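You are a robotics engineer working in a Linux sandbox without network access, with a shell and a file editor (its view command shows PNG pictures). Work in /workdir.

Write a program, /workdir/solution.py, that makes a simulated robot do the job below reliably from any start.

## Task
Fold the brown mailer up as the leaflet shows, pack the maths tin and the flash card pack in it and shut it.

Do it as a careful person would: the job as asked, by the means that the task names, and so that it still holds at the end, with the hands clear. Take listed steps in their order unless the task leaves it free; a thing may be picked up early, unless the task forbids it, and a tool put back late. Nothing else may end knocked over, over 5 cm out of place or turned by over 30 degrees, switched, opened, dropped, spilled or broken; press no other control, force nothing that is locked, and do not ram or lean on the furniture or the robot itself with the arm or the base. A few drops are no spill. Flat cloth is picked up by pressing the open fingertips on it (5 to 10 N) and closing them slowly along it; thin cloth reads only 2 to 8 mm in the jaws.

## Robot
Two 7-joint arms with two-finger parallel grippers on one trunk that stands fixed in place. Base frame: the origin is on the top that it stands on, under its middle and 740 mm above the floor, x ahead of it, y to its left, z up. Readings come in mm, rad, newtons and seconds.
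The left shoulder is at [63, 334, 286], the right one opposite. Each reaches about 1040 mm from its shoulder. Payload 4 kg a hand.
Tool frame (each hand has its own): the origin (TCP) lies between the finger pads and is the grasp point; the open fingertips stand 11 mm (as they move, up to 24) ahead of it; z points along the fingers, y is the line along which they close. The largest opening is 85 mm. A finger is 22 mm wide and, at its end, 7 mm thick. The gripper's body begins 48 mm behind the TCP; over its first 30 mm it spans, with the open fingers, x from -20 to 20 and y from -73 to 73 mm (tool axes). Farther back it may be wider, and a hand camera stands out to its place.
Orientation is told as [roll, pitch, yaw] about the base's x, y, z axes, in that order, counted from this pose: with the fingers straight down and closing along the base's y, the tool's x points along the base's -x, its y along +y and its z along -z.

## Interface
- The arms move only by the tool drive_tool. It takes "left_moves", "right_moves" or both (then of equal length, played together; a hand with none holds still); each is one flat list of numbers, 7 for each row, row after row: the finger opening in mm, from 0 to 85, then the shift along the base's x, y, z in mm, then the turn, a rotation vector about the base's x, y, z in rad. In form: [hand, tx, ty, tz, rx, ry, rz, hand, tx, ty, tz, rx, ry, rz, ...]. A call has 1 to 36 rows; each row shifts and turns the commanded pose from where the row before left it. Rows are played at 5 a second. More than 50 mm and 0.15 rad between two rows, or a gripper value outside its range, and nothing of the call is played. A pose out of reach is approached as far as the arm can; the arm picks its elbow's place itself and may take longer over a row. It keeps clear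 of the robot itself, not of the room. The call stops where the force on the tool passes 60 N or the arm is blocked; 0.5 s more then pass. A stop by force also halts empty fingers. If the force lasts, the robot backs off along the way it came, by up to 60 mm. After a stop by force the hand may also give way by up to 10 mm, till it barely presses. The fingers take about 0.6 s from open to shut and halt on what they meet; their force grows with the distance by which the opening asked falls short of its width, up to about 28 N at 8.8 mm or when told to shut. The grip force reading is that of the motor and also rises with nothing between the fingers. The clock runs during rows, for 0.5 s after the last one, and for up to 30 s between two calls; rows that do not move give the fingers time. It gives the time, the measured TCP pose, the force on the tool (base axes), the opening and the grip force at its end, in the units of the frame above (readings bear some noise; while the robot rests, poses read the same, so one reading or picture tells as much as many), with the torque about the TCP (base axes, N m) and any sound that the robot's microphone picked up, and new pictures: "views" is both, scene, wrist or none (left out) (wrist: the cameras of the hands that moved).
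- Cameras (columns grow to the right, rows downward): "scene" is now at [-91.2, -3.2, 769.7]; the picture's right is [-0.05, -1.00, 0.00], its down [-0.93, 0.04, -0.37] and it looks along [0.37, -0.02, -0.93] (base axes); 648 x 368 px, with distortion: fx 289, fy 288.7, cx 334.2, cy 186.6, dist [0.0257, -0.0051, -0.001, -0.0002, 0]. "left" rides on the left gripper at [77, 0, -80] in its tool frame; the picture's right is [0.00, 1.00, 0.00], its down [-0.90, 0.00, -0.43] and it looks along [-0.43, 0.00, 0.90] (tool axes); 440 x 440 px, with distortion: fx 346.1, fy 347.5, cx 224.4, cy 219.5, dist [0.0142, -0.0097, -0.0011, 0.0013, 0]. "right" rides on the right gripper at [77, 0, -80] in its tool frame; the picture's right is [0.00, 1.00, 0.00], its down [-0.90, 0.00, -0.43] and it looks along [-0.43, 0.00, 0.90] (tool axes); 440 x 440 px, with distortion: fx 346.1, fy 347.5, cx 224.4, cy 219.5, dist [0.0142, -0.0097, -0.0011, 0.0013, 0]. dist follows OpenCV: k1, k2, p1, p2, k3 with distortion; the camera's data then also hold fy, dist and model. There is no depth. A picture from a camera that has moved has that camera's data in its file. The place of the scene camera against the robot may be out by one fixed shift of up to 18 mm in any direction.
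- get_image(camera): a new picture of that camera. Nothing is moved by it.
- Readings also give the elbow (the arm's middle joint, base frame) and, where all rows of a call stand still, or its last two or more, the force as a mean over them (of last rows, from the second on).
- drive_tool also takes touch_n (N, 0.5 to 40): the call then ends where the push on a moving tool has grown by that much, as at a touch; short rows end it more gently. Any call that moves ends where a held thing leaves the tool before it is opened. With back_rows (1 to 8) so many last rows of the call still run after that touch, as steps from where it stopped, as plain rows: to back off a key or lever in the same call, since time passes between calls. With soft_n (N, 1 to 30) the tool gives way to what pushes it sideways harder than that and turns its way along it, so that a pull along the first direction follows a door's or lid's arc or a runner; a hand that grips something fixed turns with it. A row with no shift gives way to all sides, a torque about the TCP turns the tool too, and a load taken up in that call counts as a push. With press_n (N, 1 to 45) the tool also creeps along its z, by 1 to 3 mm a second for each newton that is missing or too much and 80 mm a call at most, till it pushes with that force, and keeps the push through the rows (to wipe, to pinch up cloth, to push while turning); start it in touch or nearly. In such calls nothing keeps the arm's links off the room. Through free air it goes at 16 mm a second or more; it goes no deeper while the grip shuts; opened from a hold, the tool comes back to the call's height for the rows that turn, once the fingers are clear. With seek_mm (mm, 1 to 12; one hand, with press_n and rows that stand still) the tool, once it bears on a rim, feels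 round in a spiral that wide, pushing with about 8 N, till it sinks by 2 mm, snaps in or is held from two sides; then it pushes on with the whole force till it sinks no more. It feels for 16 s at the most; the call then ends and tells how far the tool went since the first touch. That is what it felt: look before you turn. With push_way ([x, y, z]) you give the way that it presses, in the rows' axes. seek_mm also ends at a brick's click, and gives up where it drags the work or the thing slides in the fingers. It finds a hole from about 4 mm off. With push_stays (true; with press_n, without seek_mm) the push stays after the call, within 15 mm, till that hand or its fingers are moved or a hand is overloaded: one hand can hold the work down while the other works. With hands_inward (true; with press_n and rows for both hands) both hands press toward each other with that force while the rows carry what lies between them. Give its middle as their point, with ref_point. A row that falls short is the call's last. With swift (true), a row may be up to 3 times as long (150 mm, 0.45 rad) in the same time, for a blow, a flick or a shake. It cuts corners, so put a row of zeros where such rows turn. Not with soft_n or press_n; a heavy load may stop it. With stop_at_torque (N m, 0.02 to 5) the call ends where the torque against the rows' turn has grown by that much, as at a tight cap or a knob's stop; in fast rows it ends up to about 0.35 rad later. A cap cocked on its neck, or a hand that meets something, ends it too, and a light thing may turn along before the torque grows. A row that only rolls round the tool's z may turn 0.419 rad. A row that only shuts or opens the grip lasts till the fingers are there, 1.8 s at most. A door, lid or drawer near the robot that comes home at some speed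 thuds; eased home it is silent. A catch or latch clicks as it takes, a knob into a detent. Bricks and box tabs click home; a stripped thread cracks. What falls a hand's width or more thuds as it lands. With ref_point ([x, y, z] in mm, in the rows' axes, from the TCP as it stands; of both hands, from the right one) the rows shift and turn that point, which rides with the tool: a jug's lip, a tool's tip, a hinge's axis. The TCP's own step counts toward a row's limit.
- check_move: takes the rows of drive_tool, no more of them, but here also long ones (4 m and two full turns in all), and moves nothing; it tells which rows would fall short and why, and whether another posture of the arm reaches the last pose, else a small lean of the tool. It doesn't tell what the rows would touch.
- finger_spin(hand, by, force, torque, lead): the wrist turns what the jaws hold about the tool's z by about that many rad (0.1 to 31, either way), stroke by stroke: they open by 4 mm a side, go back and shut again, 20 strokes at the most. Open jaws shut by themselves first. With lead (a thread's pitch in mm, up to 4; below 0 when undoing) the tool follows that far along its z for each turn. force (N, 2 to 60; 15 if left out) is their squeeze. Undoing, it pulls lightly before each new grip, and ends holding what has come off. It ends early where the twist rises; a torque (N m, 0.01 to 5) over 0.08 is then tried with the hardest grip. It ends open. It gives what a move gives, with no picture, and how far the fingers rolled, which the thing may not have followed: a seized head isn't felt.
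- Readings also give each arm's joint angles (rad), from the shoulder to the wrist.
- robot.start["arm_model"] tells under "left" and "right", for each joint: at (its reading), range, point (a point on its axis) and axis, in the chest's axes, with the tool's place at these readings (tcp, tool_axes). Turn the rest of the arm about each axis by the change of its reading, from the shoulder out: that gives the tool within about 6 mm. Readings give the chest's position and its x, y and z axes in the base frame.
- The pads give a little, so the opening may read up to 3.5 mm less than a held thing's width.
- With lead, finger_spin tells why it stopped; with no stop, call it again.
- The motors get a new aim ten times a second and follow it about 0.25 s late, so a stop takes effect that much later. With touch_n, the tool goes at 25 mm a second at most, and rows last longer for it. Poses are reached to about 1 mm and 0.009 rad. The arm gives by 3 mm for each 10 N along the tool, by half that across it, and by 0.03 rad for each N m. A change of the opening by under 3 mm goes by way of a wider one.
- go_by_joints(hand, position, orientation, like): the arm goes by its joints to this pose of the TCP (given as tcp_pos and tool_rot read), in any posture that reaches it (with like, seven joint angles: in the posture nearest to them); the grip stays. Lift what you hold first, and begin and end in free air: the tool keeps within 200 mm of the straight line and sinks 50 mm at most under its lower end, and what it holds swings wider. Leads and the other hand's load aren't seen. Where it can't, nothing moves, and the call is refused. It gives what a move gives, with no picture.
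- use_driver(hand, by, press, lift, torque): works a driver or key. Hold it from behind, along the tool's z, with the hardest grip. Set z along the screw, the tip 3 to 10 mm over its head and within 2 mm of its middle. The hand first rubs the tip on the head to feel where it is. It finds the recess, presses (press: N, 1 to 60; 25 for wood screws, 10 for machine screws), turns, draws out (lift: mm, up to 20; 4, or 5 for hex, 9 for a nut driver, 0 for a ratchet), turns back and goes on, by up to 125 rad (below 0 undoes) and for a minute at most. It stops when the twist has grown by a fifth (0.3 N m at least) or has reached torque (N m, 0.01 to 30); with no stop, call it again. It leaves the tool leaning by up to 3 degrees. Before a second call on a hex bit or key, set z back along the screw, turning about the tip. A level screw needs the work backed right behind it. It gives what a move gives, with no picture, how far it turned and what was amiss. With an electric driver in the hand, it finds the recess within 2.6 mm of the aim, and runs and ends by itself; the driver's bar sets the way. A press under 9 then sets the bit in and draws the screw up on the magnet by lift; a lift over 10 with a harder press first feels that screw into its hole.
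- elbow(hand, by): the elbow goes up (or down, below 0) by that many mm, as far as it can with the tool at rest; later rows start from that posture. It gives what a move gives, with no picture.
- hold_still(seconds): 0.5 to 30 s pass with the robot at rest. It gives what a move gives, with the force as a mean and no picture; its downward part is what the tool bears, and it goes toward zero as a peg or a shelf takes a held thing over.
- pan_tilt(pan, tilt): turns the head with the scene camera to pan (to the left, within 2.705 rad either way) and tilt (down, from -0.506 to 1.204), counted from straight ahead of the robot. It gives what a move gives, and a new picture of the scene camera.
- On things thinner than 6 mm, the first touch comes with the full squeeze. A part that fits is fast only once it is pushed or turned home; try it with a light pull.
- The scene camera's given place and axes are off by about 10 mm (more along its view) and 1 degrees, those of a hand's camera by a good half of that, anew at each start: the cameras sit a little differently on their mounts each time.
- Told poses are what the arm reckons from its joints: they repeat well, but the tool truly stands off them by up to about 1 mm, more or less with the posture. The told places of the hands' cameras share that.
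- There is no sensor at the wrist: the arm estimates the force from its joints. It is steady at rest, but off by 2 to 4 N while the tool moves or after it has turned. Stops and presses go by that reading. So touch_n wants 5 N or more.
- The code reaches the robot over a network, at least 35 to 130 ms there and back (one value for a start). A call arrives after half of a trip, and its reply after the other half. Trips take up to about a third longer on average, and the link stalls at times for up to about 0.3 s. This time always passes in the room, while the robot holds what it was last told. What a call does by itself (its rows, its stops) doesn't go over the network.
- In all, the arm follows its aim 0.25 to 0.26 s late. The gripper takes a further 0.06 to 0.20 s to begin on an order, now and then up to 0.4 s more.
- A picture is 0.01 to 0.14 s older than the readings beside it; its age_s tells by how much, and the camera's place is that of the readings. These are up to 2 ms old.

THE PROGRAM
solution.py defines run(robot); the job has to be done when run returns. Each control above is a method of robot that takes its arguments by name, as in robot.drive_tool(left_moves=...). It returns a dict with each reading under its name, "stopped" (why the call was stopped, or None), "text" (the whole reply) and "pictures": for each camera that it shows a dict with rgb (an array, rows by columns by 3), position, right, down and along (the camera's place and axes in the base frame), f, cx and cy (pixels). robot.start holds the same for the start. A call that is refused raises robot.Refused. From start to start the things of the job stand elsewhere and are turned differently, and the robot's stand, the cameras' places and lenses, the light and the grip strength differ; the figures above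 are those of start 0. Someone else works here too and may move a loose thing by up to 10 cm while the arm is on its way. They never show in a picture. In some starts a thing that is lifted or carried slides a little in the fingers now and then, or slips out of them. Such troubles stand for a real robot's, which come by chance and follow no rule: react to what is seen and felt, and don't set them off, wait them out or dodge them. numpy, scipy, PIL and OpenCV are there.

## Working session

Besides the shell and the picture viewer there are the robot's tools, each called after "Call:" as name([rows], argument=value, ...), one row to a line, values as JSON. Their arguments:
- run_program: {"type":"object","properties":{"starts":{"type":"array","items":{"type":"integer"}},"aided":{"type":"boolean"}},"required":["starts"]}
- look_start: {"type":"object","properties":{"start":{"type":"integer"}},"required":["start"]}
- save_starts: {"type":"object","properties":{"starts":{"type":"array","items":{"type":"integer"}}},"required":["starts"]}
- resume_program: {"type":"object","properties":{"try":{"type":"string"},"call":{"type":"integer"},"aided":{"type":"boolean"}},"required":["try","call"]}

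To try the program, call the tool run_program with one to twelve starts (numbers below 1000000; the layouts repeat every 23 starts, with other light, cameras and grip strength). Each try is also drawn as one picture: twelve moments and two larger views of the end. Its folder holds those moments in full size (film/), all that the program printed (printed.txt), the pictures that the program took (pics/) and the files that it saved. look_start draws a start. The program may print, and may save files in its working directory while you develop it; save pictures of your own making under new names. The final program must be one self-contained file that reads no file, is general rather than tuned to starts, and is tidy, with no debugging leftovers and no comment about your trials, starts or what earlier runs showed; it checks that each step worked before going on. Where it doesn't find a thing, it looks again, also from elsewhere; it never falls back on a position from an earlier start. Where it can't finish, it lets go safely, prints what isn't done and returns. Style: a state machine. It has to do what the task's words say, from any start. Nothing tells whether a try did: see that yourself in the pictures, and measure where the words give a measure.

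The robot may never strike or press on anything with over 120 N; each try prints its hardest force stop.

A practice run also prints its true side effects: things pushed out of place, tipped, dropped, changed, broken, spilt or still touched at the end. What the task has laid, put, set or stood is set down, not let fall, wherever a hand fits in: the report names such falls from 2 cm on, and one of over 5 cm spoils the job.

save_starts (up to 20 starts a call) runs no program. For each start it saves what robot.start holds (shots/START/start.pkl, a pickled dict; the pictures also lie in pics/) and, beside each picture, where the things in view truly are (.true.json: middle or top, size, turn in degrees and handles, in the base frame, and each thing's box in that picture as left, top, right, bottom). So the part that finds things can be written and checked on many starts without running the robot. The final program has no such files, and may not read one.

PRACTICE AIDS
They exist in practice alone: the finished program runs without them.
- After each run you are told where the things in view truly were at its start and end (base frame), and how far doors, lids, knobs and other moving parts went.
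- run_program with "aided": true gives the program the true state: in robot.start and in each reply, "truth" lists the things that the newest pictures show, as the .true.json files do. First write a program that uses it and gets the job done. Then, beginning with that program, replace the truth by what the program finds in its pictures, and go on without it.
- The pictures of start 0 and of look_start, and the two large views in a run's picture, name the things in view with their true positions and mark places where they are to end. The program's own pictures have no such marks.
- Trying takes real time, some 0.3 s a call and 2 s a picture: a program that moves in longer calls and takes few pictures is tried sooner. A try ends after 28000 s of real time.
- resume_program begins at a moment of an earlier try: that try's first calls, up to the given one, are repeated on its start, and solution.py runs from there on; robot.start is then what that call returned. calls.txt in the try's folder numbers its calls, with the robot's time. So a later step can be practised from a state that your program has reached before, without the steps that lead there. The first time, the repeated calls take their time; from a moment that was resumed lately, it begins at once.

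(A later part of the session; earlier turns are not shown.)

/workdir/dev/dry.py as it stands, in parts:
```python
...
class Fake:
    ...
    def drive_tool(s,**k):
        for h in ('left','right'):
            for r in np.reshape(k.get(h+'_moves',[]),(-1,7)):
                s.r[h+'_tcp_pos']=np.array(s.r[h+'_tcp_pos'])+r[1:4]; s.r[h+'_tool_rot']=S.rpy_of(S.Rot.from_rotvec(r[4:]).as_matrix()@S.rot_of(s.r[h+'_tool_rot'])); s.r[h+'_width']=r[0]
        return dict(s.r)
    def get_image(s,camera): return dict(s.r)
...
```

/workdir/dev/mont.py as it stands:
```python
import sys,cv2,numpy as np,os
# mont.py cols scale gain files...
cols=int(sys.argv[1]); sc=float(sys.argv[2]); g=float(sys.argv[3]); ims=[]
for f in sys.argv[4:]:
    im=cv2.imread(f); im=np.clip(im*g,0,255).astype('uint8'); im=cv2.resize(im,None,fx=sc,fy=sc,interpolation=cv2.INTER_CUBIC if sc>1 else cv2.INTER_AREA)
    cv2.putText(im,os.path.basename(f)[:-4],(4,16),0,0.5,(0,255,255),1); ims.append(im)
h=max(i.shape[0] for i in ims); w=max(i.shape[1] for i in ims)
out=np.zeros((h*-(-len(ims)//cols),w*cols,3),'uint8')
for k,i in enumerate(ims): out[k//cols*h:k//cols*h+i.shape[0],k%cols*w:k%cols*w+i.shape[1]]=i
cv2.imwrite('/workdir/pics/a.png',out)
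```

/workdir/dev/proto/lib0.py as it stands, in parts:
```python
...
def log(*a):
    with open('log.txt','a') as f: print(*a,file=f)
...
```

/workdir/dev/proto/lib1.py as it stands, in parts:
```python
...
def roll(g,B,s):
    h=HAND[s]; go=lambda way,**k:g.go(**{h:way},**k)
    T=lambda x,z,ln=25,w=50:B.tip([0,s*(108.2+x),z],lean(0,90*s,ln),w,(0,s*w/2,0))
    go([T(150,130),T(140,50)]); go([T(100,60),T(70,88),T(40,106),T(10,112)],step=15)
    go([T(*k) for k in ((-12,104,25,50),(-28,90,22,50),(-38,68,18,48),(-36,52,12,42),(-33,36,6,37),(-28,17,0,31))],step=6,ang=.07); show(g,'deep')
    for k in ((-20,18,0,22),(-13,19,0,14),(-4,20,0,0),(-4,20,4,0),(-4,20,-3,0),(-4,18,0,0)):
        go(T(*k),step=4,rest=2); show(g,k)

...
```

```bash
mkdir -p /workdir/src; cd /workdir/src; cat > a_geometry.py <<'E'
"""Fold a die-cut mailer, pack a maths tin and a flash card pack in it, and shut it.

Lengths are in mm and angles in degrees. The mailer's own axes are u (towards its
front wall), v (to the left of that) and z (up). A side is +1 (left) or -1 (right).
"""
import re

import cv2
import numpy as np
from scipy.spatial.transform import Rotation

LEFT, RIGHT = 1, -1
HAND = {LEFT: "left", RIGHT: "right"}
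X, Y, Z = np.eye(3)


# ---------------------------------------------------------------- geometry

def unit(vector):
    vector = np.asarray(vector, float)
    return vector / np.maximum(np.linalg.norm(vector, axis=-1, keepdims=True), 1e-9)


def cos(angle):
    return np.cos(np.radians(angle))


def sin(angle):
    return np.sin(np.radians(angle))


def wrap(angle, period=360):
    return (angle + period / 2) % period - period / 2


def about(axis, angle):
    return cv2.Rodrigues(unit(axis) * np.radians(angle))[0]


def aim(heading, toward=0, lean=0):
    """Tool axes: fingers down, camera on the heading's side, wrist leaning toward a bearing."""
    c, s = cos(heading), sin(heading)
    upright = np.array([[c, s, 0], [s, -c, 0], [0, 0, -1]])
    return about([-sin(toward), cos(toward), 0], lean) @ upright


def finger_reach(opening):
    """How far the fingertips stand ahead of the TCP."""
    return 23.8 + 57.15 * (np.sqrt(1 - (opening / 114.3 - 0.11) ** 2) - 0.994)


class Pose:
    """A hand's TCP, tool axes and finger opening."""

    def __init__(self, place, axes, opening):
        self.place, self.axes, self.opening = np.array(place, float), axes, float(opening)

    @property
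    def tip(self):
        return self.place + self.axes[:, 2] * finger_reach(self.opening)

    @property
    def wrist(self):
        return self.place - self.axes[:, 2] * 309.5

    def moved(self, shift):
        return Pose(self.place + shift, self.axes, self.opening)

    def raised(self, height):
        return self.moved(Z * height)

    def grip(self, opening):
        return Pose(self.place, self.axes, opening)

    def swung(self, point, axis, angle):
        turn = about(axis, angle)
        return Pose(point + turn @ (self.place - point), turn @ self.axes, self.opening)

    def turn_to(self, other):
        return Rotation.from_matrix(other.axes @ self.axes.T).as_rotvec()

    def toward(self, other, share):
        return Pose(self.place + (other.place - self.place) * share,
                    cv2.Rodrigues(self.turn_to(other) * share)[0] @ self.axes,
                    self.opening + (other.opening - self.opening) * share)


class Frame:
    """The axes of a thing, or of one panel of the mailer."""

    def __init__(self, origin, axes):
        self.origin, self.axes = np.array(origin, float), axes

    @classmethod
    def level(cls, x, y, yaw, z=0):
        return cls([x, y, z], about(Z, yaw))

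    @property
    def yaw(self):
        return np.degrees(np.arctan2(self.axes[1, 0], self.axes[0, 0]))

    def point(self, local):
        return self.origin + np.asarray(local, float) @ self.axes.T

    def local(self, point):
        return (np.asarray(point, float) - self.origin) @ self.axes

    def hand(self, local, axes, opening, finger=(0, 0)):
        """The pose with the fingertips, or the spot `finger` (tool x, y) of them, at a point."""
        axes = self.axes @ axes
        return Pose(self.point(local) - axes @ [*finger, finger_reach(opening)], axes, opening)

    def take_along(self, pose, other):
        """Where a pose ends up that rides with this frame to the other one."""
        return Pose(other.point(self.local(pose.place)), other.axes @ self.axes.T @ pose.axes, pose.opening)


# ---------------------------------------------------------------- the robot's shape

def shoulder(side):
    return np.array([63, 334 * side, 286.0])


def rod(start, end, radius):
    """A chain of balls, as rows of x, y, z, radius."""
    count = int(np.linalg.norm(np.subtract(end, start)) / (0.8 * radius)) + 2
    return np.linspace([*start, radius], [*end, radius], count)


TRUNK = np.vstack([rod((0, 0, 20), (0, 0, 620), 25), [(0, 0, 0, 43), (25, 0, 140, 28), (48, 0, 140, 28)],
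                   rod((60, 332, 0), (60, 332, 290), 48), rod((60, -332, 0), (60, -332, 290), 48)])


def hand_balls(pose):
    half = pose.opening / 2
    balls = [(0, 0, z, 42) for z in range(-100, -350, -35)] + [(72, 0, -85, 28), (52, 0, -172, 22), (0, 0, -62, 21)]
    for s in (-1, 1):
        balls += [(0, s * (half + 6), 0, 10), (0, s * (half + 6), -15, 11), (0, s * (22 + 0.7 * half), -35, 16),
                  (0, s * 52, -62, 21), (0, s * 25, -62, 21), (52, s * 28, -172, 22)]
    balls = np.array(balls, float)
    balls[:, :3] = balls[:, :3] @ pose.axes.T + pose.place
    return balls


def gap(balls, others):
    distance = np.linalg.norm(balls[:, None, :3] - others[:, :3], axis=2)
    return (distance - balls[:, 3:] - others[:, 3]).min()
E
cat > b_models.py <<'E'


# ---------------------------------------------------------------- the things

HALF_DEPTH, HALF_WIDTH, WALL, CARD = 66.5, 108.2, 62.5, 3.0
LID_DEPTH, LID_HALF_WIDTH = 129.0, 96.7


def die_cut():
    """The flat blank: name -> (parent, way it leaves the parent, place of the crease, outline)."""
    def mirrored(half):
        return half + [(u, -v) for u, v in half[::-1]]

    def strip(*half):
        return list(half) + [(-u, v) for u, v in half[::-1]]

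    panels = {
        "base": (None, X, 0, mirrored([(66.5, 108.2), (-66.5, 108.2)])),
        "front": ("base", X, 66.5, mirrored([(129.3, 105), (66.5, 105)])),
        "back": ("base", -X, 66.5, mirrored([(-66.5, 105), (-129, 105)])),
        "lid": ("back", -X, 129, mirrored([(-129, 96.7), (-258, 96.7)])),
        "tuck": ("lid", -X, 258, mirrored([(-258, 92), (-301, 92), (-310, 88), (-314, 79)])),
    }
    ear = [(68, 105), (126, 105), (124, 143), (110, 167), (68, 167)]
    wing = [(-131, 96.7), (-141, 120), (-160, 139), (-186, 149), (-232, 149), (-251, 96.7)]
    for s in (LEFT, RIGHT):
        for name, parent, crease, outline in (
                ("front ear", "front", 105, ear),
                ("back ear", "back", 105, [(-u, v) for u, v in ear]),
                ("outer", "base", 108.2, strip((66.5, 108.2), (66.5, 171.2))),
                ("top", ("outer", s), 171.2, strip((63, 171.2), (63, 178))),
                ("inner", ("top", s), 178, strip((61, 178), (61, 238))),
                ("wing", "lid", 96.7, wing)):
            panels[name, s] = (parent, s * Y, crease, [(u, s * v) for u, v in outline])
    return panels


def slab(outline, thickness):
    """The lower and the upper face of a flat piece, both counter-clockwise."""
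    outline = np.array(outline, np.float32)
    if cv2.contourArea(outline, oriented=True) < 0:
        outline = outline[::-1]
    return np.array([[(u, v, z) for u, v in outline] for z in (0, thickness)], float)


class Thing:
    """Something made of convex slabs, placed by the numbers in `state`."""

    @property
    def frame(self):
        return Frame.level(self.state["x"], self.state["y"], self.state["yaw"], self.state["z"])

    def put(self, frame):
        self.state.update(zip("xyz", frame.origin), yaw=frame.yaw)


class Mailer(Thing):
    PANELS = {name: (parent, np.cross(way, Z), way * crease + Z * CARD / 2, slab(outline, CARD))
              for name, (parent, way, crease, outline) in die_cut().items()}

    def __init__(self):
        self.state = dict.fromkeys([*self.PANELS, "x", "y", "z", "yaw"], 0.0)

    def frames(self):
        frames = {None: self.frame}
        for name, (parent, axis, crease, _) in self.PANELS.items():
            fold = about(axis, self.state[name])
            frames[name] = Frame(frames[parent].point(crease - fold @ crease), frames[parent].axes @ fold)
        return frames

    def slabs(self):
        frames = self.frames()
        return [frames[name].point(panel[3]) for name, panel in self.PANELS.items()]

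    @staticmethod
    def colour(red, green, blue):
        """Which pixels are card, and a measure of it that mixes evenly across an edge."""
        return (2 * np.log(red / green) + np.log(red / blue) > 0.56) & (red - blue > 7), 2 * red - green - blue
E
cat > c_vision.py <<'E'


# ---------------------------------------------------------------- seeing

BALL = unit([p for p in np.ndindex(3, 3, 3) if p != (1, 1, 1)] - np.ones(3))
MOUNT_PLAY = {0: 1.0, 1: 1.0, 2: 1.0, 3: 8.0, 4: 8.0, 5: 8.0}


class Camera:
    """What is learnt of a camera: its turn and shift on its mount, and its colour cast."""

    def __init__(self):
        self.state = dict.fromkeys(MOUNT_PLAY, 0.0)
        self.gains = None

    def balance(self, rgb):
        """The picture with the mat, its commonest colour, made neutral."""
        if self.gains is None:
            lit = rgb[(rgb.min(axis=2) > 55) & (rgb.max(axis=2) < 245)]
            casts = np.log(lit[:, ::2] / lit[:, 1:2])
            counts, reds, blues = np.histogram2d(*casts.T, bins=40, range=[(-0.12, 0.11), (-0.26, 0.1)])
            i, j = np.unravel_index(cv2.GaussianBlur(counts, (0, 0), 1.5).argmax(), counts.shape)
            self.gains = np.exp([-reds[i:i + 2].mean(), 0, -blues[j:j + 2].mean()]).astype(np.float32)
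        return rgb * self.gains


def sample(image, pixels, outside=0):
    pixels = np.clip(pixels, -9, 9999).astype(np.float32)
    return cv2.remap(image.astype(np.float32), pixels[..., 0], pixels[..., 1], cv2.INTER_LINEAR,
                     borderMode=cv2.BORDER_CONSTANT, borderValue=outside).reshape(pixels.shape[:-1])


def fill_hulls(shape, clouds):
    mask = np.zeros(shape, np.uint8)
    for cloud in clouds:
        cloud = cloud[np.isfinite(cloud[..., 0])]
        if len(cloud) > 2:
            cv2.fillConvexPoly(mask, cv2.convexHull((cloud * 16).astype(np.int32)), 1, shift=4)
    return mask


class View:
    """One picture, with the part of it that the robot itself hides."""

    def __init__(self, picture, camera, balls):
        self.picture, self.camera = picture, camera
        self.rgb = camera.balance(cv2.GaussianBlur(picture["rgb"].astype(np.float32) + 0.5, (0, 0), 0.6))
        self.told = Frame(picture["position"], np.array([picture[k] for k in ("right", "down", "along")]).T)
        self.shape = self.rgb.shape[:2]
        balls = balls[self.told.local(balls[:, :3])[:, 2] > balls[:, 3] + 10]
        self.hidden = fill_hulls(self.shape, self.project(balls[:, None, :3] + (balls[:, None, 3:] + 9) * BALL))
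        self.colours = {}

    @property
    def frame(self):
        mount = np.array(list(self.camera.state.values()))
        return Frame(self.told.point(mount[3:]), self.told.axes @ cv2.Rodrigues(np.radians(mount[:3]))[0])

    def project(self, points):
        picture, local = self.picture, self.frame.local(points)
        depth = np.where(local[..., 2] > 5, local[..., 2], np.nan)
        x, y = local[..., 0] / depth, local[..., 1] / depth
        k1, k2, p1, p2, k3 = picture["dist"]
        r2 = np.minimum(x * x + y * y, 3)
        radial = 1 + r2 * (k1 + r2 * (k2 + r2 * k3)) + 2 * np.clip(p1 * y + p2 * x, -0.01, 0.01)
        return np.stack([picture["cx"] + picture["f"] * (x * radial + p2 * r2),
                         picture["cy"] + picture["fy"] * (y * radial + p1 * r2)], axis=-1)

    def colour(self, thing):
        if thing not in self.colours:
            self.colours[thing] = [a.astype(np.float32) for a in thing.colour(*cv2.split(self.rgb))]
        return self.colours[thing]

    def silhouette(self, thing):
        return fill_hulls(self.shape, [self.project(piece) for piece in thing.slabs()])

    def agreement(self, thing):
        """Pixels of the thing's colour inside its silhouette, less those of other colours."""
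        return ((2 * self.colour(thing)[0] - 1) * (self.silhouette(thing) > self.hidden)).sum()

    def match_edges(self, thing, span):
        """Pair spots on the thing's outline with the colour edges within `span` pixels of them.

        Gives the spots (as weights of the slabs' corners), the outward normals, the
        edges' pixels, and the number of spots that should have been in sight.
        """
        slabs = thing.slabs()
        corners = np.vstack([piece.reshape(-1, 3) for piece in slabs])
        spots, normals, first = [np.zeros((0, len(corners)))], [np.zeros((0, 2))], 0
        for piece in slabs:
            pixels = self.project(piece.reshape(-1, 3))
            if np.isfinite(pixels).all():
                hull = cv2.convexHull(pixels.astype(np.float32), returnPoints=False).ravel()
                for a, b in zip(hull, np.roll(hull, -1)):
                    along = pixels[b] - pixels[a]
                    count = min(int(np.linalg.norm(along) / 4), 24)
                    weights = np.zeros((count, len(corners)))
                    weights[:, first + b] = (np.arange(count) + 1) / (count + 1)
                    weights[:, first + a] = 1 - weights[:, first + b]
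                    spots.append(weights)
                    normals.append(np.tile(unit([along[1], -along[0]]), (count, 1)))
            first += len(pixels)
        spots, normals = np.vstack(spots), np.vstack(normals)
        if not len(spots):
            return spots, normals, normals, 0
        pixels = self.project(spots @ corners)

        def across(image, steps, outside=0):
            return sample(image, pixels[:, None] + normals[:, None] * np.asarray(steps)[..., None], outside)

        body = across(self.silhouette(thing), [-3, 2.5, 4])
        in_sight = (body[:, 0] > 0.9) & (body[:, 1:].max(axis=1) < 0.1)
        in_sight &= across(self.hidden, [-3, 0, 3], 1).max(axis=1) < 0.1
        steps = np.arange(-span, span + 0.1, 0.5)
        mask, strength = self.colour(thing)
        on = across(mask, steps) > 0.5
        cost = np.where(on[:, :-1] & ~on[:, 1:], np.abs(steps[:-1] + 0.25), np.inf)
        rough = steps[cost.argmin(axis=1)] + 0.25
        profile = across(strength, rough[:, None] + np.arange(-2.75, 3, 0.5))
        contrast = profile[:, :1] - profile[:, -1:]
        fine = np.clip((profile - profile[:, -1:]) / np.maximum(contrast, 1), 0, 1).sum(axis=1) / 2 - 3
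        good = in_sight & np.isfinite(cost.min(axis=1)) & (contrast[:, 0] > 6)
        return spots[good], normals[good], (pixels + normals * (rough + fine)[:, None])[good], in_sight.sum()


def fit(thing, views, play, cameras=(), spans=(10, 5, 3)):
    """Adjust a thing, and the given cameras, till its outline lies on the edges in the views.

    `play` tells by how much each number that may change is likely to be off.
    Gives the share of the outline in sight that has an edge on it in the end.
    """
    free = [(thing.state, key, sigma) for key, sigma in play.items()]
    free += [(camera.state, key, sigma) for camera in cameras for key, sigma in MOUNT_PLAY.items()]
    start = [state[key] for state, key, _ in free]

    def misses(change):
        for (state, key, sigma), value, step in zip(free, start, change):
            state[key] = value + sigma * step
        corners = np.vstack([piece.reshape(-1, 3) for piece in thing.slabs()])
        return np.nan_to_num(np.concatenate([((view.project(spots @ corners) - edges) * normals).sum(axis=1)
                                             for view, (spots, normals, edges, _) in zip(views, matches)]))

    change, eye = np.zeros(len(free)), np.eye(len(free))
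    for span in spans:
        matches = [view.match_edges(thing, span) for view in views]
        miss = misses(change)
        slopes = np.array([(misses(change + 0.02 * row) - miss) / 0.02 for row in eye]).T
        step = np.zeros(len(free))
        for scale in np.geomspace(span, span / 5, 8):
            weighted = slopes.T / (1 + ((miss + slopes @ step) / scale) ** 2) ** 2
            step = -np.linalg.solve(weighted @ slopes + eye, weighted @ miss + change)
        change += step
        miss = misses(change)
    return (np.abs(miss) < 1.5).sum() / max(sum(match[3] for match in matches), 12)


def search(thing, view, reach, turns):
    """Slide and turn a thing over the table to where it covers most of its colour."""
    cell, margin = 4, 400
    steps = np.arange(-reach - margin, reach + margin + 1, cell)
    x, y = np.meshgrid(thing.state["x"] + steps, thing.state["y"] + steps, indexing="ij")
    table = np.nan_to_num(view.project(np.stack([x, y, 0 * x], axis=-1)), nan=-9)
    seen = sample((view.colour(thing)[0] - 0.3) * (1 - view.hidden), table)
    inner, start, found = slice(reach // cell, -(reach // cell)), thing.state["yaw"], []
    for turn in turns:
        thing.state["yaw"] = start + turn
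        scores = cv2.matchTemplate(seen, sample(view.silhouette(thing), table[inner, inner]), cv2.TM_CCORR)
        found.append((scores.max(), turn, np.unravel_index(scores.argmax(), scores.shape)))
    _, turn, (i, j) = max(found)
    thing.state.update(x=thing.state["x"] + i * cell - reach, y=thing.state["y"] + j * cell - reach,
                       yaw=wrap(start + turn))
E
cd ../dev; cat > vt.py <<'E'
import sys,json,pickle,glob,time
exec(''.join(open(f).read() for f in sorted(glob.glob('/workdir/src/[a-y]_*.py'))))
np.set_printoptions(precision=1,suppress=True,linewidth=200)
def load(f):
    p=json.load(open(f+'.json')); p['rgb']=cv2.imread(f+'.png')[:,:,::-1].copy(); return p
def rot_of(rpy): return Rotation.from_euler('xyz',rpy).as_matrix()@np.diag([-1.,1,-1])
def body(r):
    b=[TRUNK]
    for s,h in HAND.items():
        P=Pose(r[h+'_tcp_pos'],rot_of(r[h+'_tool_rot']),r[h+'_width']); b+=[hand_balls(P),rod(shoulder(s),r[h+'_elbow'],52),rod(r[h+'_elbow'],P.wrist,46)]
    return np.vstack(b)
def draw(v,things,k=2,span=3):
    im=np.clip(v.rgb[:,:,::-1]*1.5,0,255); im[v.hidden>0]*=[1,.7,.7]; im=cv2.resize(im.astype('uint8'),None,fx=k,fy=k,interpolation=cv2.INTER_CUBIC)
    for t in things:
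        for s in t.slabs():
            for face in (s[1:] if len(t.slabs())>1 else s):
                p=v.project(face)
                if np.isfinite(p).all(): cv2.polylines(im,[(((p+.5)*k-.5)*16).astype('int32')],True,(0,255,255),1,cv2.LINE_AA,4)
        for e in v.match_edges(t,span)[2]: cv2.circle(im,tuple(((e+.5)*k).astype(int).tolist()),1,(0,0,255),-1)
    return im
def mont(ims,cols,f='/workdir/pics/a.png'):
    h=max(i.shape[0] for i in ims); w=max(i.shape[1] for i in ims); out=np.zeros((h*-(-len(ims)//cols),w*cols,3),'uint8')
    for k,i in enumerate(ims): out[k//cols*h:k//cols*h+i.shape[0],k%cols*w:k%cols*w+i.shape[1]]=i
    cv2.imwrite(f,out)
def truth(s):
    T={}
    for f in glob.glob(f'/workdir/shots/{s}/pics/*.true.json'):
        for t in json.load(open(f))['things']: T[t['name']]=t
    return T
E
cat > t.py <<'E'
from vt import *
ims=[]
for s in range(23):
    st=pickle.load(open(f'../shots/{s}/start.pkl','rb')); m=truth(s)['brown mailer']; t=time.time()
    c=Camera(); v=View(st['pictures']['scene'],c,body(st)); M=Mailer(); M.state['x']=200
    search(M,v,320,range(-180,180,4)); q=fit(M,[v],dict(x=10,y=10,yaw=4))
    e=np.array([M.state['x']-m['centre'][0],M.state['y']-m['centre'][1],M.state['yaw']-m['yaw']+90])
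    q2=fit(M,[v],{},[c])
    print(s,e,round(q,2),round(q2,2),np.array(list(c.state.values())),(c.gains*100),round(time.time()-t,1))
    if s in(0,9,14,22): ims.append(draw(v,[M])[150:,200:1100])
mont(ims,2)
E
python3 t.py
```

```text
0 [-4.6 30.6 -0. ] 0.96 0.96 [-0.   0.2 -0.1 -2.7 -0.3  0.8] [102.  100.  107.8] 0.9
1 [-12.2  14.8   0.2] 0.86 1.0 [-0.1  0.2 -0.4 -1.1  2.5  8.2] [102.  100.  105.9] 0.8
2 [-12.8   1.8   0.3] 0.98 0.98 [-0.  -0.1  0.1  2.2 -0.5 -2. ] [103.7 100.  106.9] 0.7
3 [ 14.2 -11.7   0.2] 0.93 0.95 [-0.1  0.  -0.1 -0.5 -1.3 -2.3] [100.2 100.  113.8] 0.7
4 [16.7 47.   1.3] 0.84 0.89 [-0.1  0.5 -0.2 -7.1 -1.1  1.5] [101.4 100.  115.9] 0.7
5 [ 2.4  9.7 -1.1] 0.85 1.0 [-0.2 -0.1  0.  -0.9 -0.   8.7] [ 96.8 100.  115.9] 0.7
6 [-12.6 -21.7  -0.7] 0.92 0.93 [-0.1 -0.2  0.1  3.5 -2.1 -0.2] [ 97.4 100.  114.9] 0.7
7 [  6.6 -16.7   0.2] 0.88 0.89 [-0.  -0.3  0.1  3.8 -2.2 -4.9] [103.7 100.  109.8] 0.6
8 [  8.3 -12.8   0.2] 0.98 0.96 [-0.1  0.   0.1  1.2 -0.5  6.4] [ 96.3 100.  119.1] 0.7
9 [-29.3 -16.2  -1. ] 0.62 0.88 [-0.3  0.2  0.2  1.8 -1.3 12. ] [ 97.4 100.  115.9] 0.9
10 [-24.3 -21.4  -0.4] 0.46 0.82 [-0.2 -0.5  0.  -3.   5.7 23. ] [104.9 100.  110.8] 0.8
11 [-15.8  13.2   0.9] 0.51 0.91 [-0.1 -0.1 -0.4 -3.2  1.7 19.7] [104.3 100.  113.8] 0.7
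12 [ 3.2 11.4  0.3] 0.92 0.96 [-0.   0.1 -0.3 -1.5 -1.3  8.3] [106.1 100.  110.8] 0.9
13 [-10.8 -12.    1.2] 0.96 0.99 [ 0.1  0.  -0.2  1.2 -1.6 -6.9] [ 94.6 100.  118. ] 0.9
14 [-2.  -3.7  0.8] 0.86 0.99 [-0.1 -0.3 -0.2  1.6  0.3  8. ] [102.  100.  115.9] 0.6
15 [  2.3 -13.8   0.1] 0.98 1.0 [-0.1 -0.1  0.   0.4 -0.6  3.1] [ 95.7 100.  116.9] 0.6
16 [ -7.9 -13.5  -0.8] 0.85 0.89 [ 0.  -0.2 -0.   1.7  2.5  9.6] [104.3 100.  108.8] 0.6
17 [-7.9 15.7 -0.5] 0.84 0.84 [-0.   0.1 -0.1 -1.7  0.4  2.7] [ 95.7 100.  125.7] 0.6
18 [ 7.5 13.8 -0.5] 0.52 0.9 [-0.6 -0.2  0.1 -4.1 -1.6 22.3] [ 99.6 100.  112.8] 0.8
19 [-14.7  -5.8  -0.1] 0.51 0.88 [ -0.1   0.3   0.4   0.6   1.6 -22.8] [ 96.8 100.  115.9] 0.8
20 [ -7.7 -11.8  -0.8] 0.64 0.92 [-0.2  0.4  0.8  0.4 -0.2 17.8] [ 96.8 100.  120.1] 0.8
21 [ 24.4 -13.3  -0.2] 0.85 0.98 [-0.4 -0.  -0.2  1.  -2.7  9.4] [ 99.1 100.  122.3] 0.8
22 [ 9.9  3.8 -0.7] 0.84 0.89 [-0.2 -0.1 -0.1 -0.7 -1.4  6.7] [102.  100.  109.8] 0.8
```

View /workdir/pics/a.png

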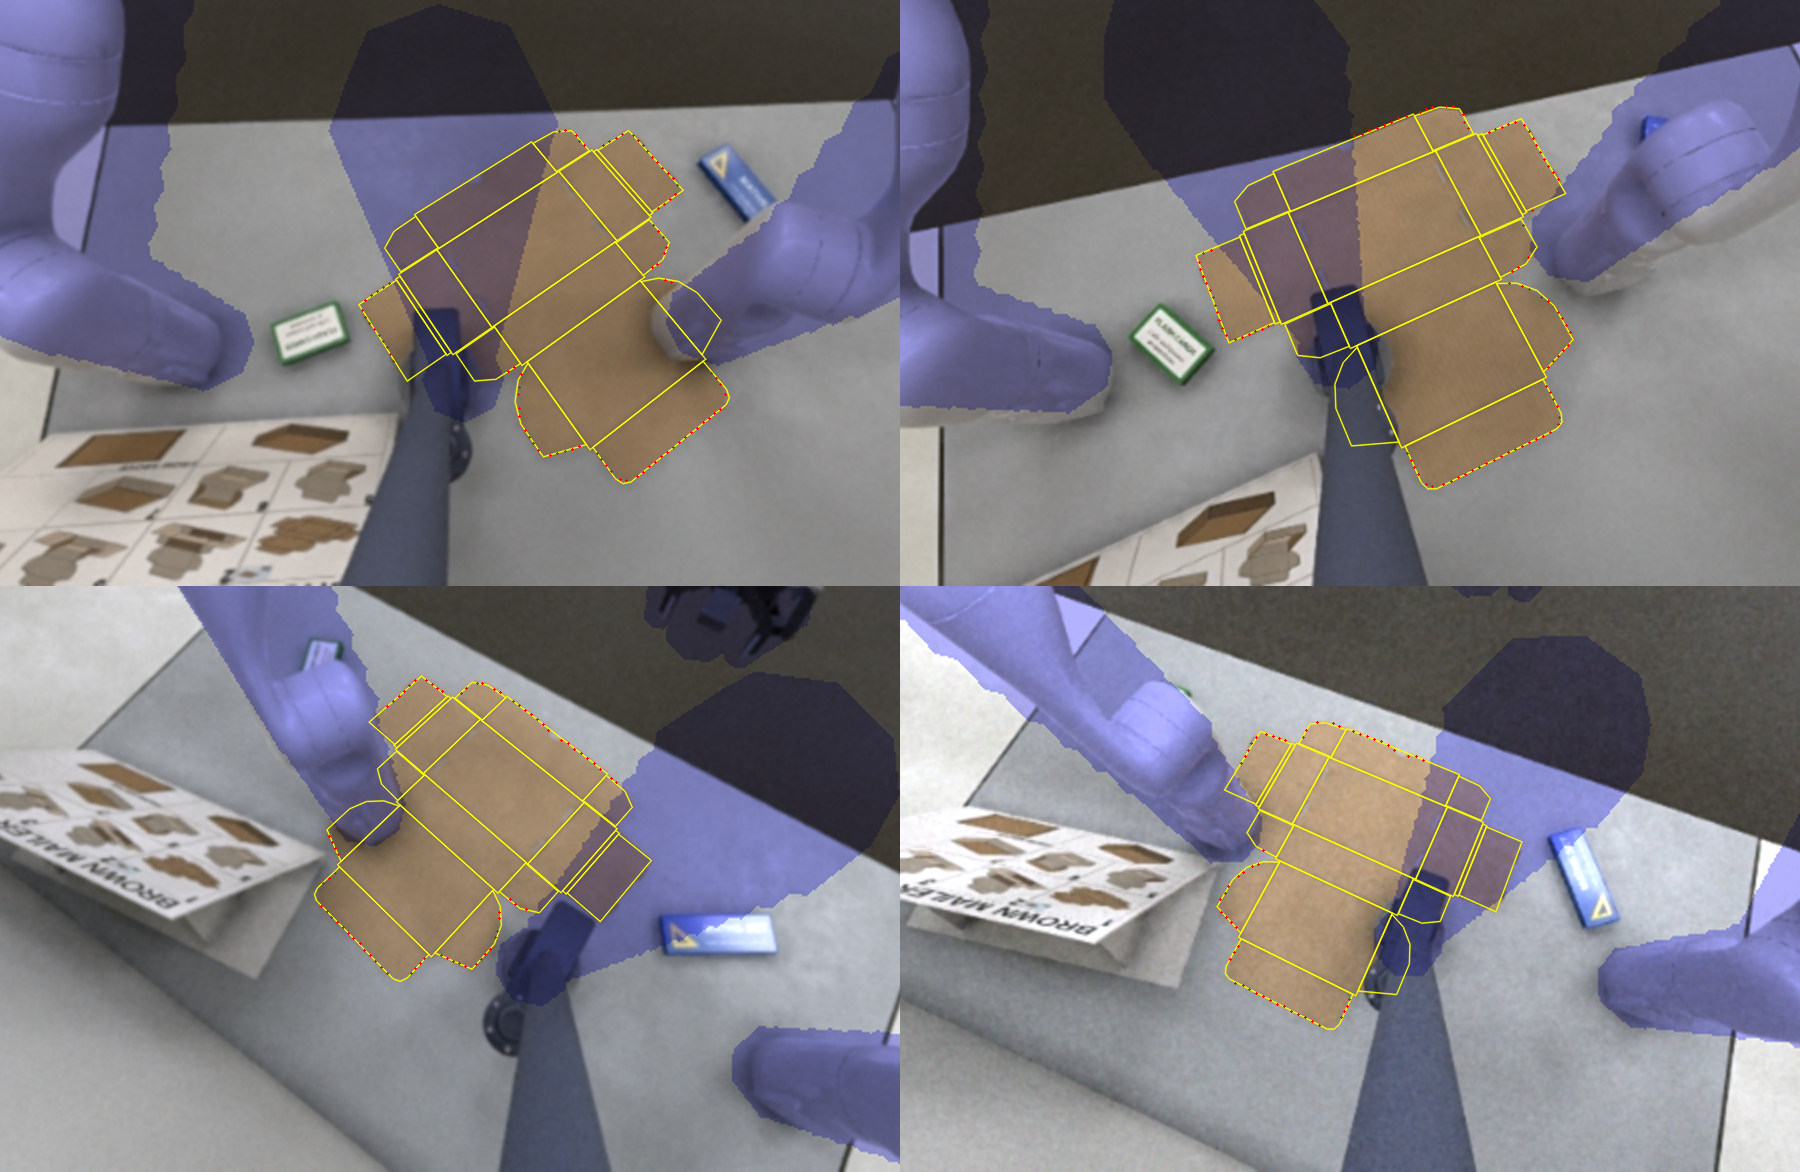

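```bash
cd /workdir; ls runs/039*/film; python3 dev/mont.py 2 1 1.2 $(ls runs/039*/film/*.png | sed -n '1p;$p')
```

```text
00_352s.png
01_371s.png
02_377s.png
03_379s.png
04_382s.png
05_384s.png
06_387s.png
07_391s.png
08_422s.png
09_452s.png
10_483s.png
11_483s.png
```

View /workdir/pics/a.png

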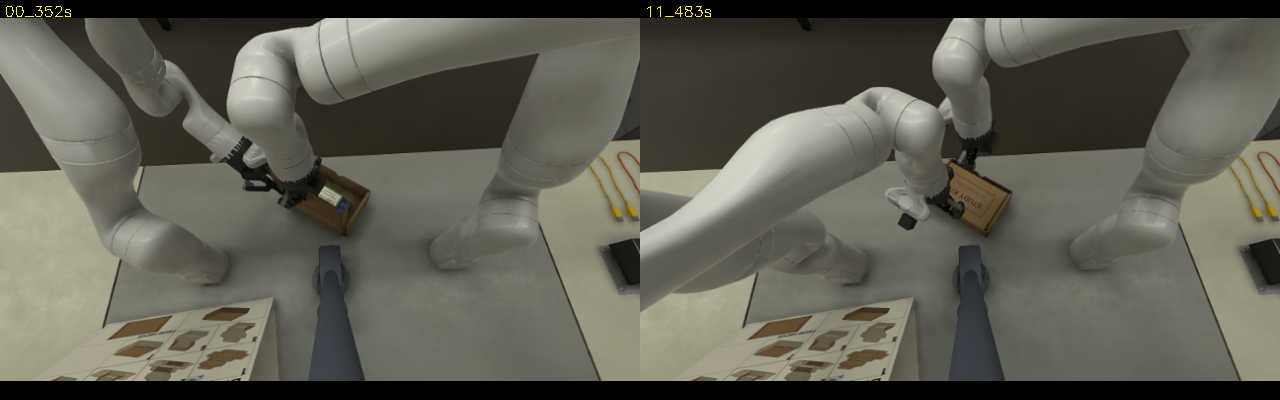

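```bash
cd /workdir; ls -d runs/00[1-6]*; python3 dev/mont.py 4 1 1.4 runs/00[1-4]*/pics/0{05,07,09,12}_right.png runs/005*/pics/0{03,06,14}_right.png runs/036*/pics/198_right.png
```

```text
runs/003_start0
runs/004_start9
runs/005_start4
runs/006_start4
```

View /workdir/pics/a.png

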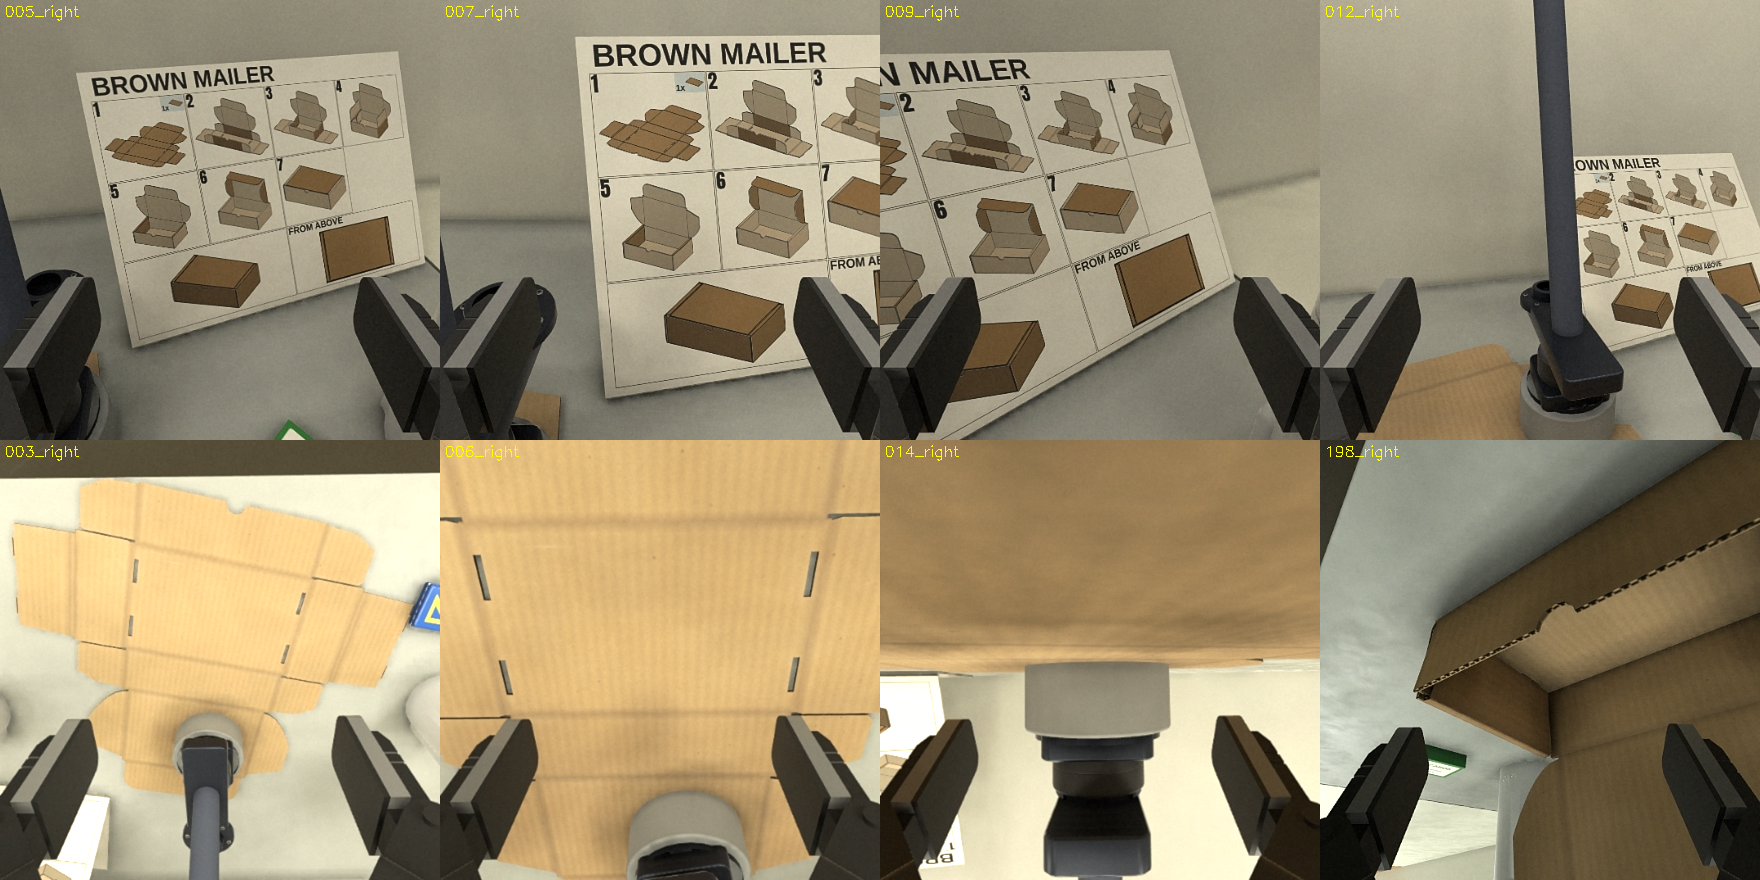

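```bash
cd /workdir; grep -n -i -m6 "heard\|click" runs/036*/log.txt | cut -c1-300; grep -h -i "short\|check" runs/*/log.txt runs/*/printed.txt | cut -c1-420 | sort -u | head -8; grep -h "^[0-9]" runs/039*/log.txt | cut -c1-230; df -h /workdir | tail -1
```

```text
8:8    >> ['heard: click, click, click, click']
10:       {'stopped': None, 'clock': 242.5, 'heard': 'click, click, click, click'}
   >> ['right hand out of reach, approached as far as the arm can: row 1 (row 1: the arm would meet the other arm; short by 10.0 mm and 0.0 rad)']
   >> ['right hand out of reach, approached as far as the arm can: row 1 (row 1: the arm would meet the other arm; short by 6.0 mm and 0.0 rad)']
   >> ['right hand out of reach, approached as far as the arm can: row 1 (row 1: the arm would meet the other arm; short by 7.0 mm and 0.0 rad)']
   >> ['right hand out of reach, approached as far as the arm can: row 1 (row 1: the arm would meet the other arm; short by 8.0 mm and 0.0 rad)']
   >> ['right hand out of reach, approached as far as the arm can: row 5 (row 5: the arm would meet the other arm; short by 3.0 mm and 0.0 rad)']
   >> ['right hand out of reach, approached as far as the arm can: row 5 (row 5: the arm would meet the other arm; short by 6.0 mm and 0.0 rad)']
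1    >> ['right hand out of reach, approached as far as the arm can: row 3 (row 3: joint 6, 7 at its end (1 is at the shoulder); short by 14.0 mm and 0.087 rad)']
20 right hand would fall short: row 1 (row 1: the arm would meet the other arm; short by 36.0 mm and 0.0 rad; no clear posture reaches the last pose from here; it does with the tool turned by [-0.14, 0.227, 0.0] rad about the base axes)
1 loc ('236,1,2', -36, 0) bw=84 liw=98 llw=101 lwt=81 rbe=90 rfe=90 riw=98 rlw=104 row=90 rwt=81 tf=98 | l e 0,0,0 F 2,-3,-1 w 48.1 r e 0,0,0 F 4,0,5 w 40.8
3 45 ('233,-1,2', -36, 0) bw=87 fw=84 lfe=90 liw=98 llw=101 lwt=81 l=47 rfe=90 riw=98 rlw=103 rwt=81 tf=101 | l e 0,0,0 F 2,-3,-1 w 48.1 r e 0,1,-1 F 7,5,3 w 44.3
6 stop ('233,-1,2', -36, 0) bw=87 fw=84 liw=98 llw=101 lwt=81 l=48 rbe=90 riw=98 rlw=103 row=90 rwt=81 tf=101 | l e -1,0,0 F -2,0,0 w 70.5 r e 0,1,-1 F 5,2,4 w 44.3
8 54 ('233,-1,2', -36, 0) bw=87 fw=84 liw=98 llw=101 lwt=81 l=57 rbe=90 riw=98 rlw=103 row=90 rwt=81 tf=100 | l e -1,0,0 F -2,1,0 w 70.5 r e 1,0,-1 F 5,0,7 w 45.6
10 62 ('233,-1,2', -36, 0) bw=87 fw=84 llw=101 lwt=81 l=64 rbe=90 rfe=90 riw=98 rlw=103 row=90 rwt=81 tf=99 | l e -1,0,0 F -2,1,0 w 70.5 r e 1,0,0 F 6,0,7 w 46.7
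12 68 ('233,-1,2', -36, 0) bw=87 fw=84 llw=101 lwt=81 l=70 rbe=90 rfe=90 riw=98 rlw=103 row=90 rwt=81 tf=97 | l e -1,0,0 F -2,1,0 w 70.5 r e 2,0,-1 F 8,1,6 w 46.7
14 74 ('233,0,2', -36, 0) bw=87 fw=84 lfe=90 llw=101 lwt=81 l=76 rbe=90 rfe=90 riw=98 rlw=103 rwt=81 tf=96 | l e -1,1,0 F -2,2,0 w 70.5 r e 2,0,-1 F 7,0,5 w 46.4
16 77 ('237,-4,2', -36, 0) bw=87 fw=84 lfe=90 llw=101 lwt=81 l=78 rbe=90 rfe=90 riw=98 rlw=103 rwt=81 tf=92 | l e 0,0,0 F 0,-1,0 w 70.5 r e 0,0,-1 F 3,2,3 w 45.6
18 84 ('237,-4,2', -36, 0) bw=87 fw=84 lfe=90 llw=101 lwt=81 l=85 rbe=90 rfe=90 riw=98 rlw=103 rwt=81 tf=90 | l e 0,0,0 F 0,-1,0 w 70.5 r e 1,1,-1 F 4,1,3 w 45.6
20 91 ('237,-4,2', -36, 0) bw=87 fw=84 lfe=90 llw=101 lwt=81 l=93 rbe=90 rfe=90 riw=98 rlw=103 rwt=81 tf=86 | l e 0,0,0 F 0,-1,0 w 70.5 r e 0,0,-1 F 7,2,4 w 45.6
23 end ('237,-4,2', -36, 0) bw=87 fw=84 lbe=90 lfe=90 llw=101 lwt=81 l=93 rbe=90 rfe=90 riw=98 rlw=103 rwt=81 tf=86 | l e -1,0,0 F 1,0,-2 w 70.5 r e 1,0,-2 F 5,1,4 w 45.6
24 later ('237,-4,2', -36, 0) bw=87 fw=84 lbe=90 lfe=90 llw=101 lwt=81 l=93 rbe=90 rfe=90 riw=98 rlw=103 rwt=81 tf=86 | l e -1,0,0 F 1,0,-2 w 70.5 r e 1,0,-2 F 5,1,4 w 45.6
25 later ('237,-4,2', -36, 0) bw=87 fw=84 lbe=90 lfe=90 llw=101 lwt=81 l=93 rbe=90 rfe=90 riw=98 rlw=103 rwt=81 tf=86 | l e -1,0,0 F 1,0,-2 w 70.5 r e 1,0,-2 F 5,1,4 w 45.6
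26 later ('237,-4,2', -36, 0) bw=87 fw=84 lbe=90 lfe=90 llw=101 lwt=81 l=93 rbe=90 rfe=90 riw=98 rlw=103 rwt=81 tf=86 | l e -1,0,0 F 1,0,-2 w 70.5 r e 1,0,-2 F 5,1,4 w 45.6
/dev/vda        252G  1.8G   80G   3% /
```

```bash
cd /workdir/src; python3 - <<'E'
s=open('a_geometry.py').read()
a=s.index('TRUNK = '); b=s.index('def hand_balls')
s=s[:a]+'''TRUNK = np.vstack([rod((0, 0, 0), (0, 0, 50), 47), [(0, 0, 90, 40)], rod((45, 0, 135), (-50, 0, 135), 28),
                   rod((-45, 0, 140), (-125, 0, 640), 20),
                   rod((60, 330, 0), (60, 330, 290), 48), rod((60, -330, 0), (60, -330, 290), 48)])


'''+s[b:]
s=s.replace('''def about(axis, angle):''','''def bearing(vector):
    return np.degrees(np.arctan2(vector[1], vector[0]))


def about(axis, angle):''').replace("np.degrees(np.arctan2(self.axes[1, 0], self.axes[0, 0]))","bearing(self.axes[:, 0])")
s+='''

def eased(pose, side):
    """The pose leaned about its fingertips till the wrist is far enough from the shoulder."""
    for _ in range(45):
        arm = pose.wrist - shoulder(side)
        if np.linalg.norm(arm) >= WRIST_RANGE[0]:
            break
        pose = pose.swung(pose.tip, np.cross(arm, pose.axes[:, 2]), 1)
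    return pose
'''
s=s.replace('''def shoulder(side):''','''WRIST_RANGE = (256, 700)


def shoulder(side):''')
open('a_geometry.py','w').write(s)
s=open('c_vision.py').read().replace("3: 8.0, 4: 8.0, 5: 8.0","3: 10.0, 4: 10.0, 5: 15.0"); open('c_vision.py','w').write(s)
E
cat >> b_models.py <<'E'


class Item(Thing):
    """A block to be packed; its u axis is its long one."""

    def __init__(self, name, size, colour, packing_lean):
        self.name, self.size, self.colour, self.packing_lean = name, np.array(size, float), colour, packing_lean
        self.state = dict.fromkeys(["x", "y", "z", "yaw"], 0.0)
        self.block = slab(self.size[:2] / 2 * [(1, 1), (-1, 1), (-1, -1), (1, -1)], size[2])

    def slabs(self):
        return [self.frame.point(self.block)]


def tin_colour(red, green, blue):
    return (blue > 1.35 * red) & (blue - red > 22) & (blue > 1.1 * green), blue - red


def pack_colour(red, green, blue):
    return (green > 1.2 * np.maximum(red, blue)) & (green - red > 8), 2 * green - red - blue
E
cat > d_rig.py <<'E'


# ---------------------------------------------------------------- moving

class Setback(Exception):
    """A step did not go as it should."""


class Rig:
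    """The two arms and the cameras."""

    def __init__(self, robot):
        self.robot, self.reading = robot, robot.start
        self.told = {side: self.measured(side) for side in HAND}
        self.cameras = {name: Camera() for name in ("scene", *HAND.values())}
        self.clicks = 0

    def width(self, side):
        return self.reading[HAND[side] + "_width"]

    def force(self, side):
        return np.array(self.reading[HAND[side] + "_contact_force"])

    def measured(self, side):
        axes = Rotation.from_euler("xyz", self.reading[HAND[side] + "_tool_rot"]).as_matrix() @ aim(180)
        return Pose(self.reading[HAND[side] + "_tcp_pos"], axes, np.clip(self.width(side), 0, 85))

    def arm_balls(self, side):
        pose, elbow = self.measured(side), self.reading[HAND[side] + "_elbow"]
        return np.vstack([hand_balls(pose), rod(shoulder(side), elbow, 50), rod(elbow, pose.wrist, 45)])

    def take(self, reply):
        self.reading = reply
        self.clicks += (reply.get("heard") or "").count("click")

    def catch_up(self, sides):
        for side in sides:
            self.told[side] = self.measured(side).grip(self.told[side].opening)

    def view(self, camera):
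        picture = self.robot.get_image(camera=camera)["pictures"][camera]
        return View(picture, self.cameras[camera], np.vstack([TRUNK, *map(self.arm_balls, HAND)]))

    def rows(self, ways, step, turn):
        """Cut the hands' ways into rows, so that they pass their n-th poses together."""
        rows = {side: [self.told[side]] for side in ways}
        for n in range(max(map(len, ways.values()))):
            legs = {side: (rows[side][-1], way[min(n, len(way) - 1)]) for side, way in ways.items()}
            count = int(np.ceil(max(max(np.linalg.norm(b.place - a.place) / step, abs(b.opening - a.opening) / 30,
                                        np.degrees(np.linalg.norm(a.turn_to(b))) / turn, 1)
                                    for a, b in legs.values()) - 1e-6))
            for side, (a, b) in legs.items():
                rows[side] += [a.toward(b, (i + 1) / count) for i in range(count)]
        return {side: poses[1:] for side, poses in rows.items()}

    def as_moves(self, rows):
        return {HAND[side] + "_moves": [float(number) for a, b in zip([self.told[side], *poses], poses)
                                        for number in (b.opening, *(b.place - a.place), *a.turn_to(b))]
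                for side, poses in rows.items()}

    def move(self, ways, step=40, turn=8, rest=0, laden=False):
        """Move hands through poses, `step` mm or `turn` degrees a row, then stay for `rest` rows."""
        ways = {side: way + way[-1:] * rest for side, way in ways.items()}
        while all(ways.values()):
            rows = self.rows(ways, step, turn)
            batch = {side: poses[:36] for side, poses in rows.items()}
            self.take(self.robot.drive_tool(**self.as_moves(batch)))
            stopped = self.reading["stopped"] or ""
            row = re.search(r"row (\d+)", stopped)
            played = max(int(row.group(1)), 1) if row else 36
            self.told.update({side: poses[:played][-1] for side, poses in rows.items()})
            if stopped or "out of reach" in self.reading["text"]:
                self.catch_up(ways)
                if laden or "left the tool" not in stopped:  # card that springs out of open fingers is no mishap
                    raise Setback(stopped or "a pose is out of reach")
            ways = {side: poses[played:] for side, poses in rows.items()}

    def go(self, side, *way, **pace):
        self.move({side: list(way)}, **pace)

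    def grip(self, side, opening):
        self.go(side, self.told[side].grip(opening), rest=2)

    def can_go(self, side, way):
        try:
            return "short" not in self.robot.check_move(**self.as_moves({side: way}))["text"]
        except self.robot.Refused:
            return False

    def swing(self, side, pose):
        """Go by the joints, through free air, to a pose with the elbow up and the wrist unwound."""
        azimuth = bearing(pose.wrist - shoulder(side))
        roll = wrap(azimuth - bearing(pose.axes[:, 0]))
        like = [-side * np.radians(azimuth), 0.4, 0, 1.6, 0, 1.2, side * np.radians(roll)]
        self.take(self.robot.go_by_joints(
            hand=HAND[side], position=pose.place.tolist(), like=[float(angle) for angle in like],
            orientation=Rotation.from_matrix(pose.axes @ aim(180).T).as_euler("xyz").tolist()))
        self.told[side] = pose.grip(self.told[side].opening)
        if self.reading["stopped"]:
            self.catch_up([side])
            raise Setback(self.reading["stopped"])
E
cat > /workdir/dev/survey.py <<'E'
import pickle
def log(*a):
    with open('log.txt','a') as f: print(*a,file=f)
def run(robot):
    g=Rig(robot); V=[]
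    def view(c):
        v=g.view(c); V.append((c,v.picture,np.vstack([TRUNK,*map(g.arm_balls,HAND)]))); return v
    rest=lambda s:Pose([330,650*s,300],aim(50*s),85)
    for s in sorted(HAND,key=lambda s:s*g.told[s].place[1]):
        g.swing(s,rest(s)); log(g.reading['clock'],g.reading[HAND[s]+'_joint angles'],g.measured(s).place-rest(s).place)
    r=robot.pan_tilt(pan=0,tilt=1.2)
    M=Mailer(); M.state['x']=200; v=view('scene'); search(M,v,320,range(-180,180,4)); fit(M,[v],dict(x=10,y=10,yaw=4))
    for s in HAND:
        g.go(s,Pose([290,540*s,300],aim(30*s),85)); view(HAND[s])
        for h in (75*s,0,-75*s):
            g.go(s,Pose(M.frame.point([10,0,0])+[70*cos(h),70*sin(h),320],aim(h),85)); view(HAND[s]); log(g.reading['clock'],g.reading[HAND[s]+'_joint angles'],g.measured(s).place-g.told[s].place)
        g.swing(s,rest(s))
    log(robot.check_move(**g.as_moves({1:[rest(1).raised(-100)]})))
    pickle.dump(V,open('views.pkl','wb'))
E
cd /workdir; cat src/[a-d]_*.py dev/survey.py > solution.py; python3 -c "import solution"
```

```text
(no output)
```

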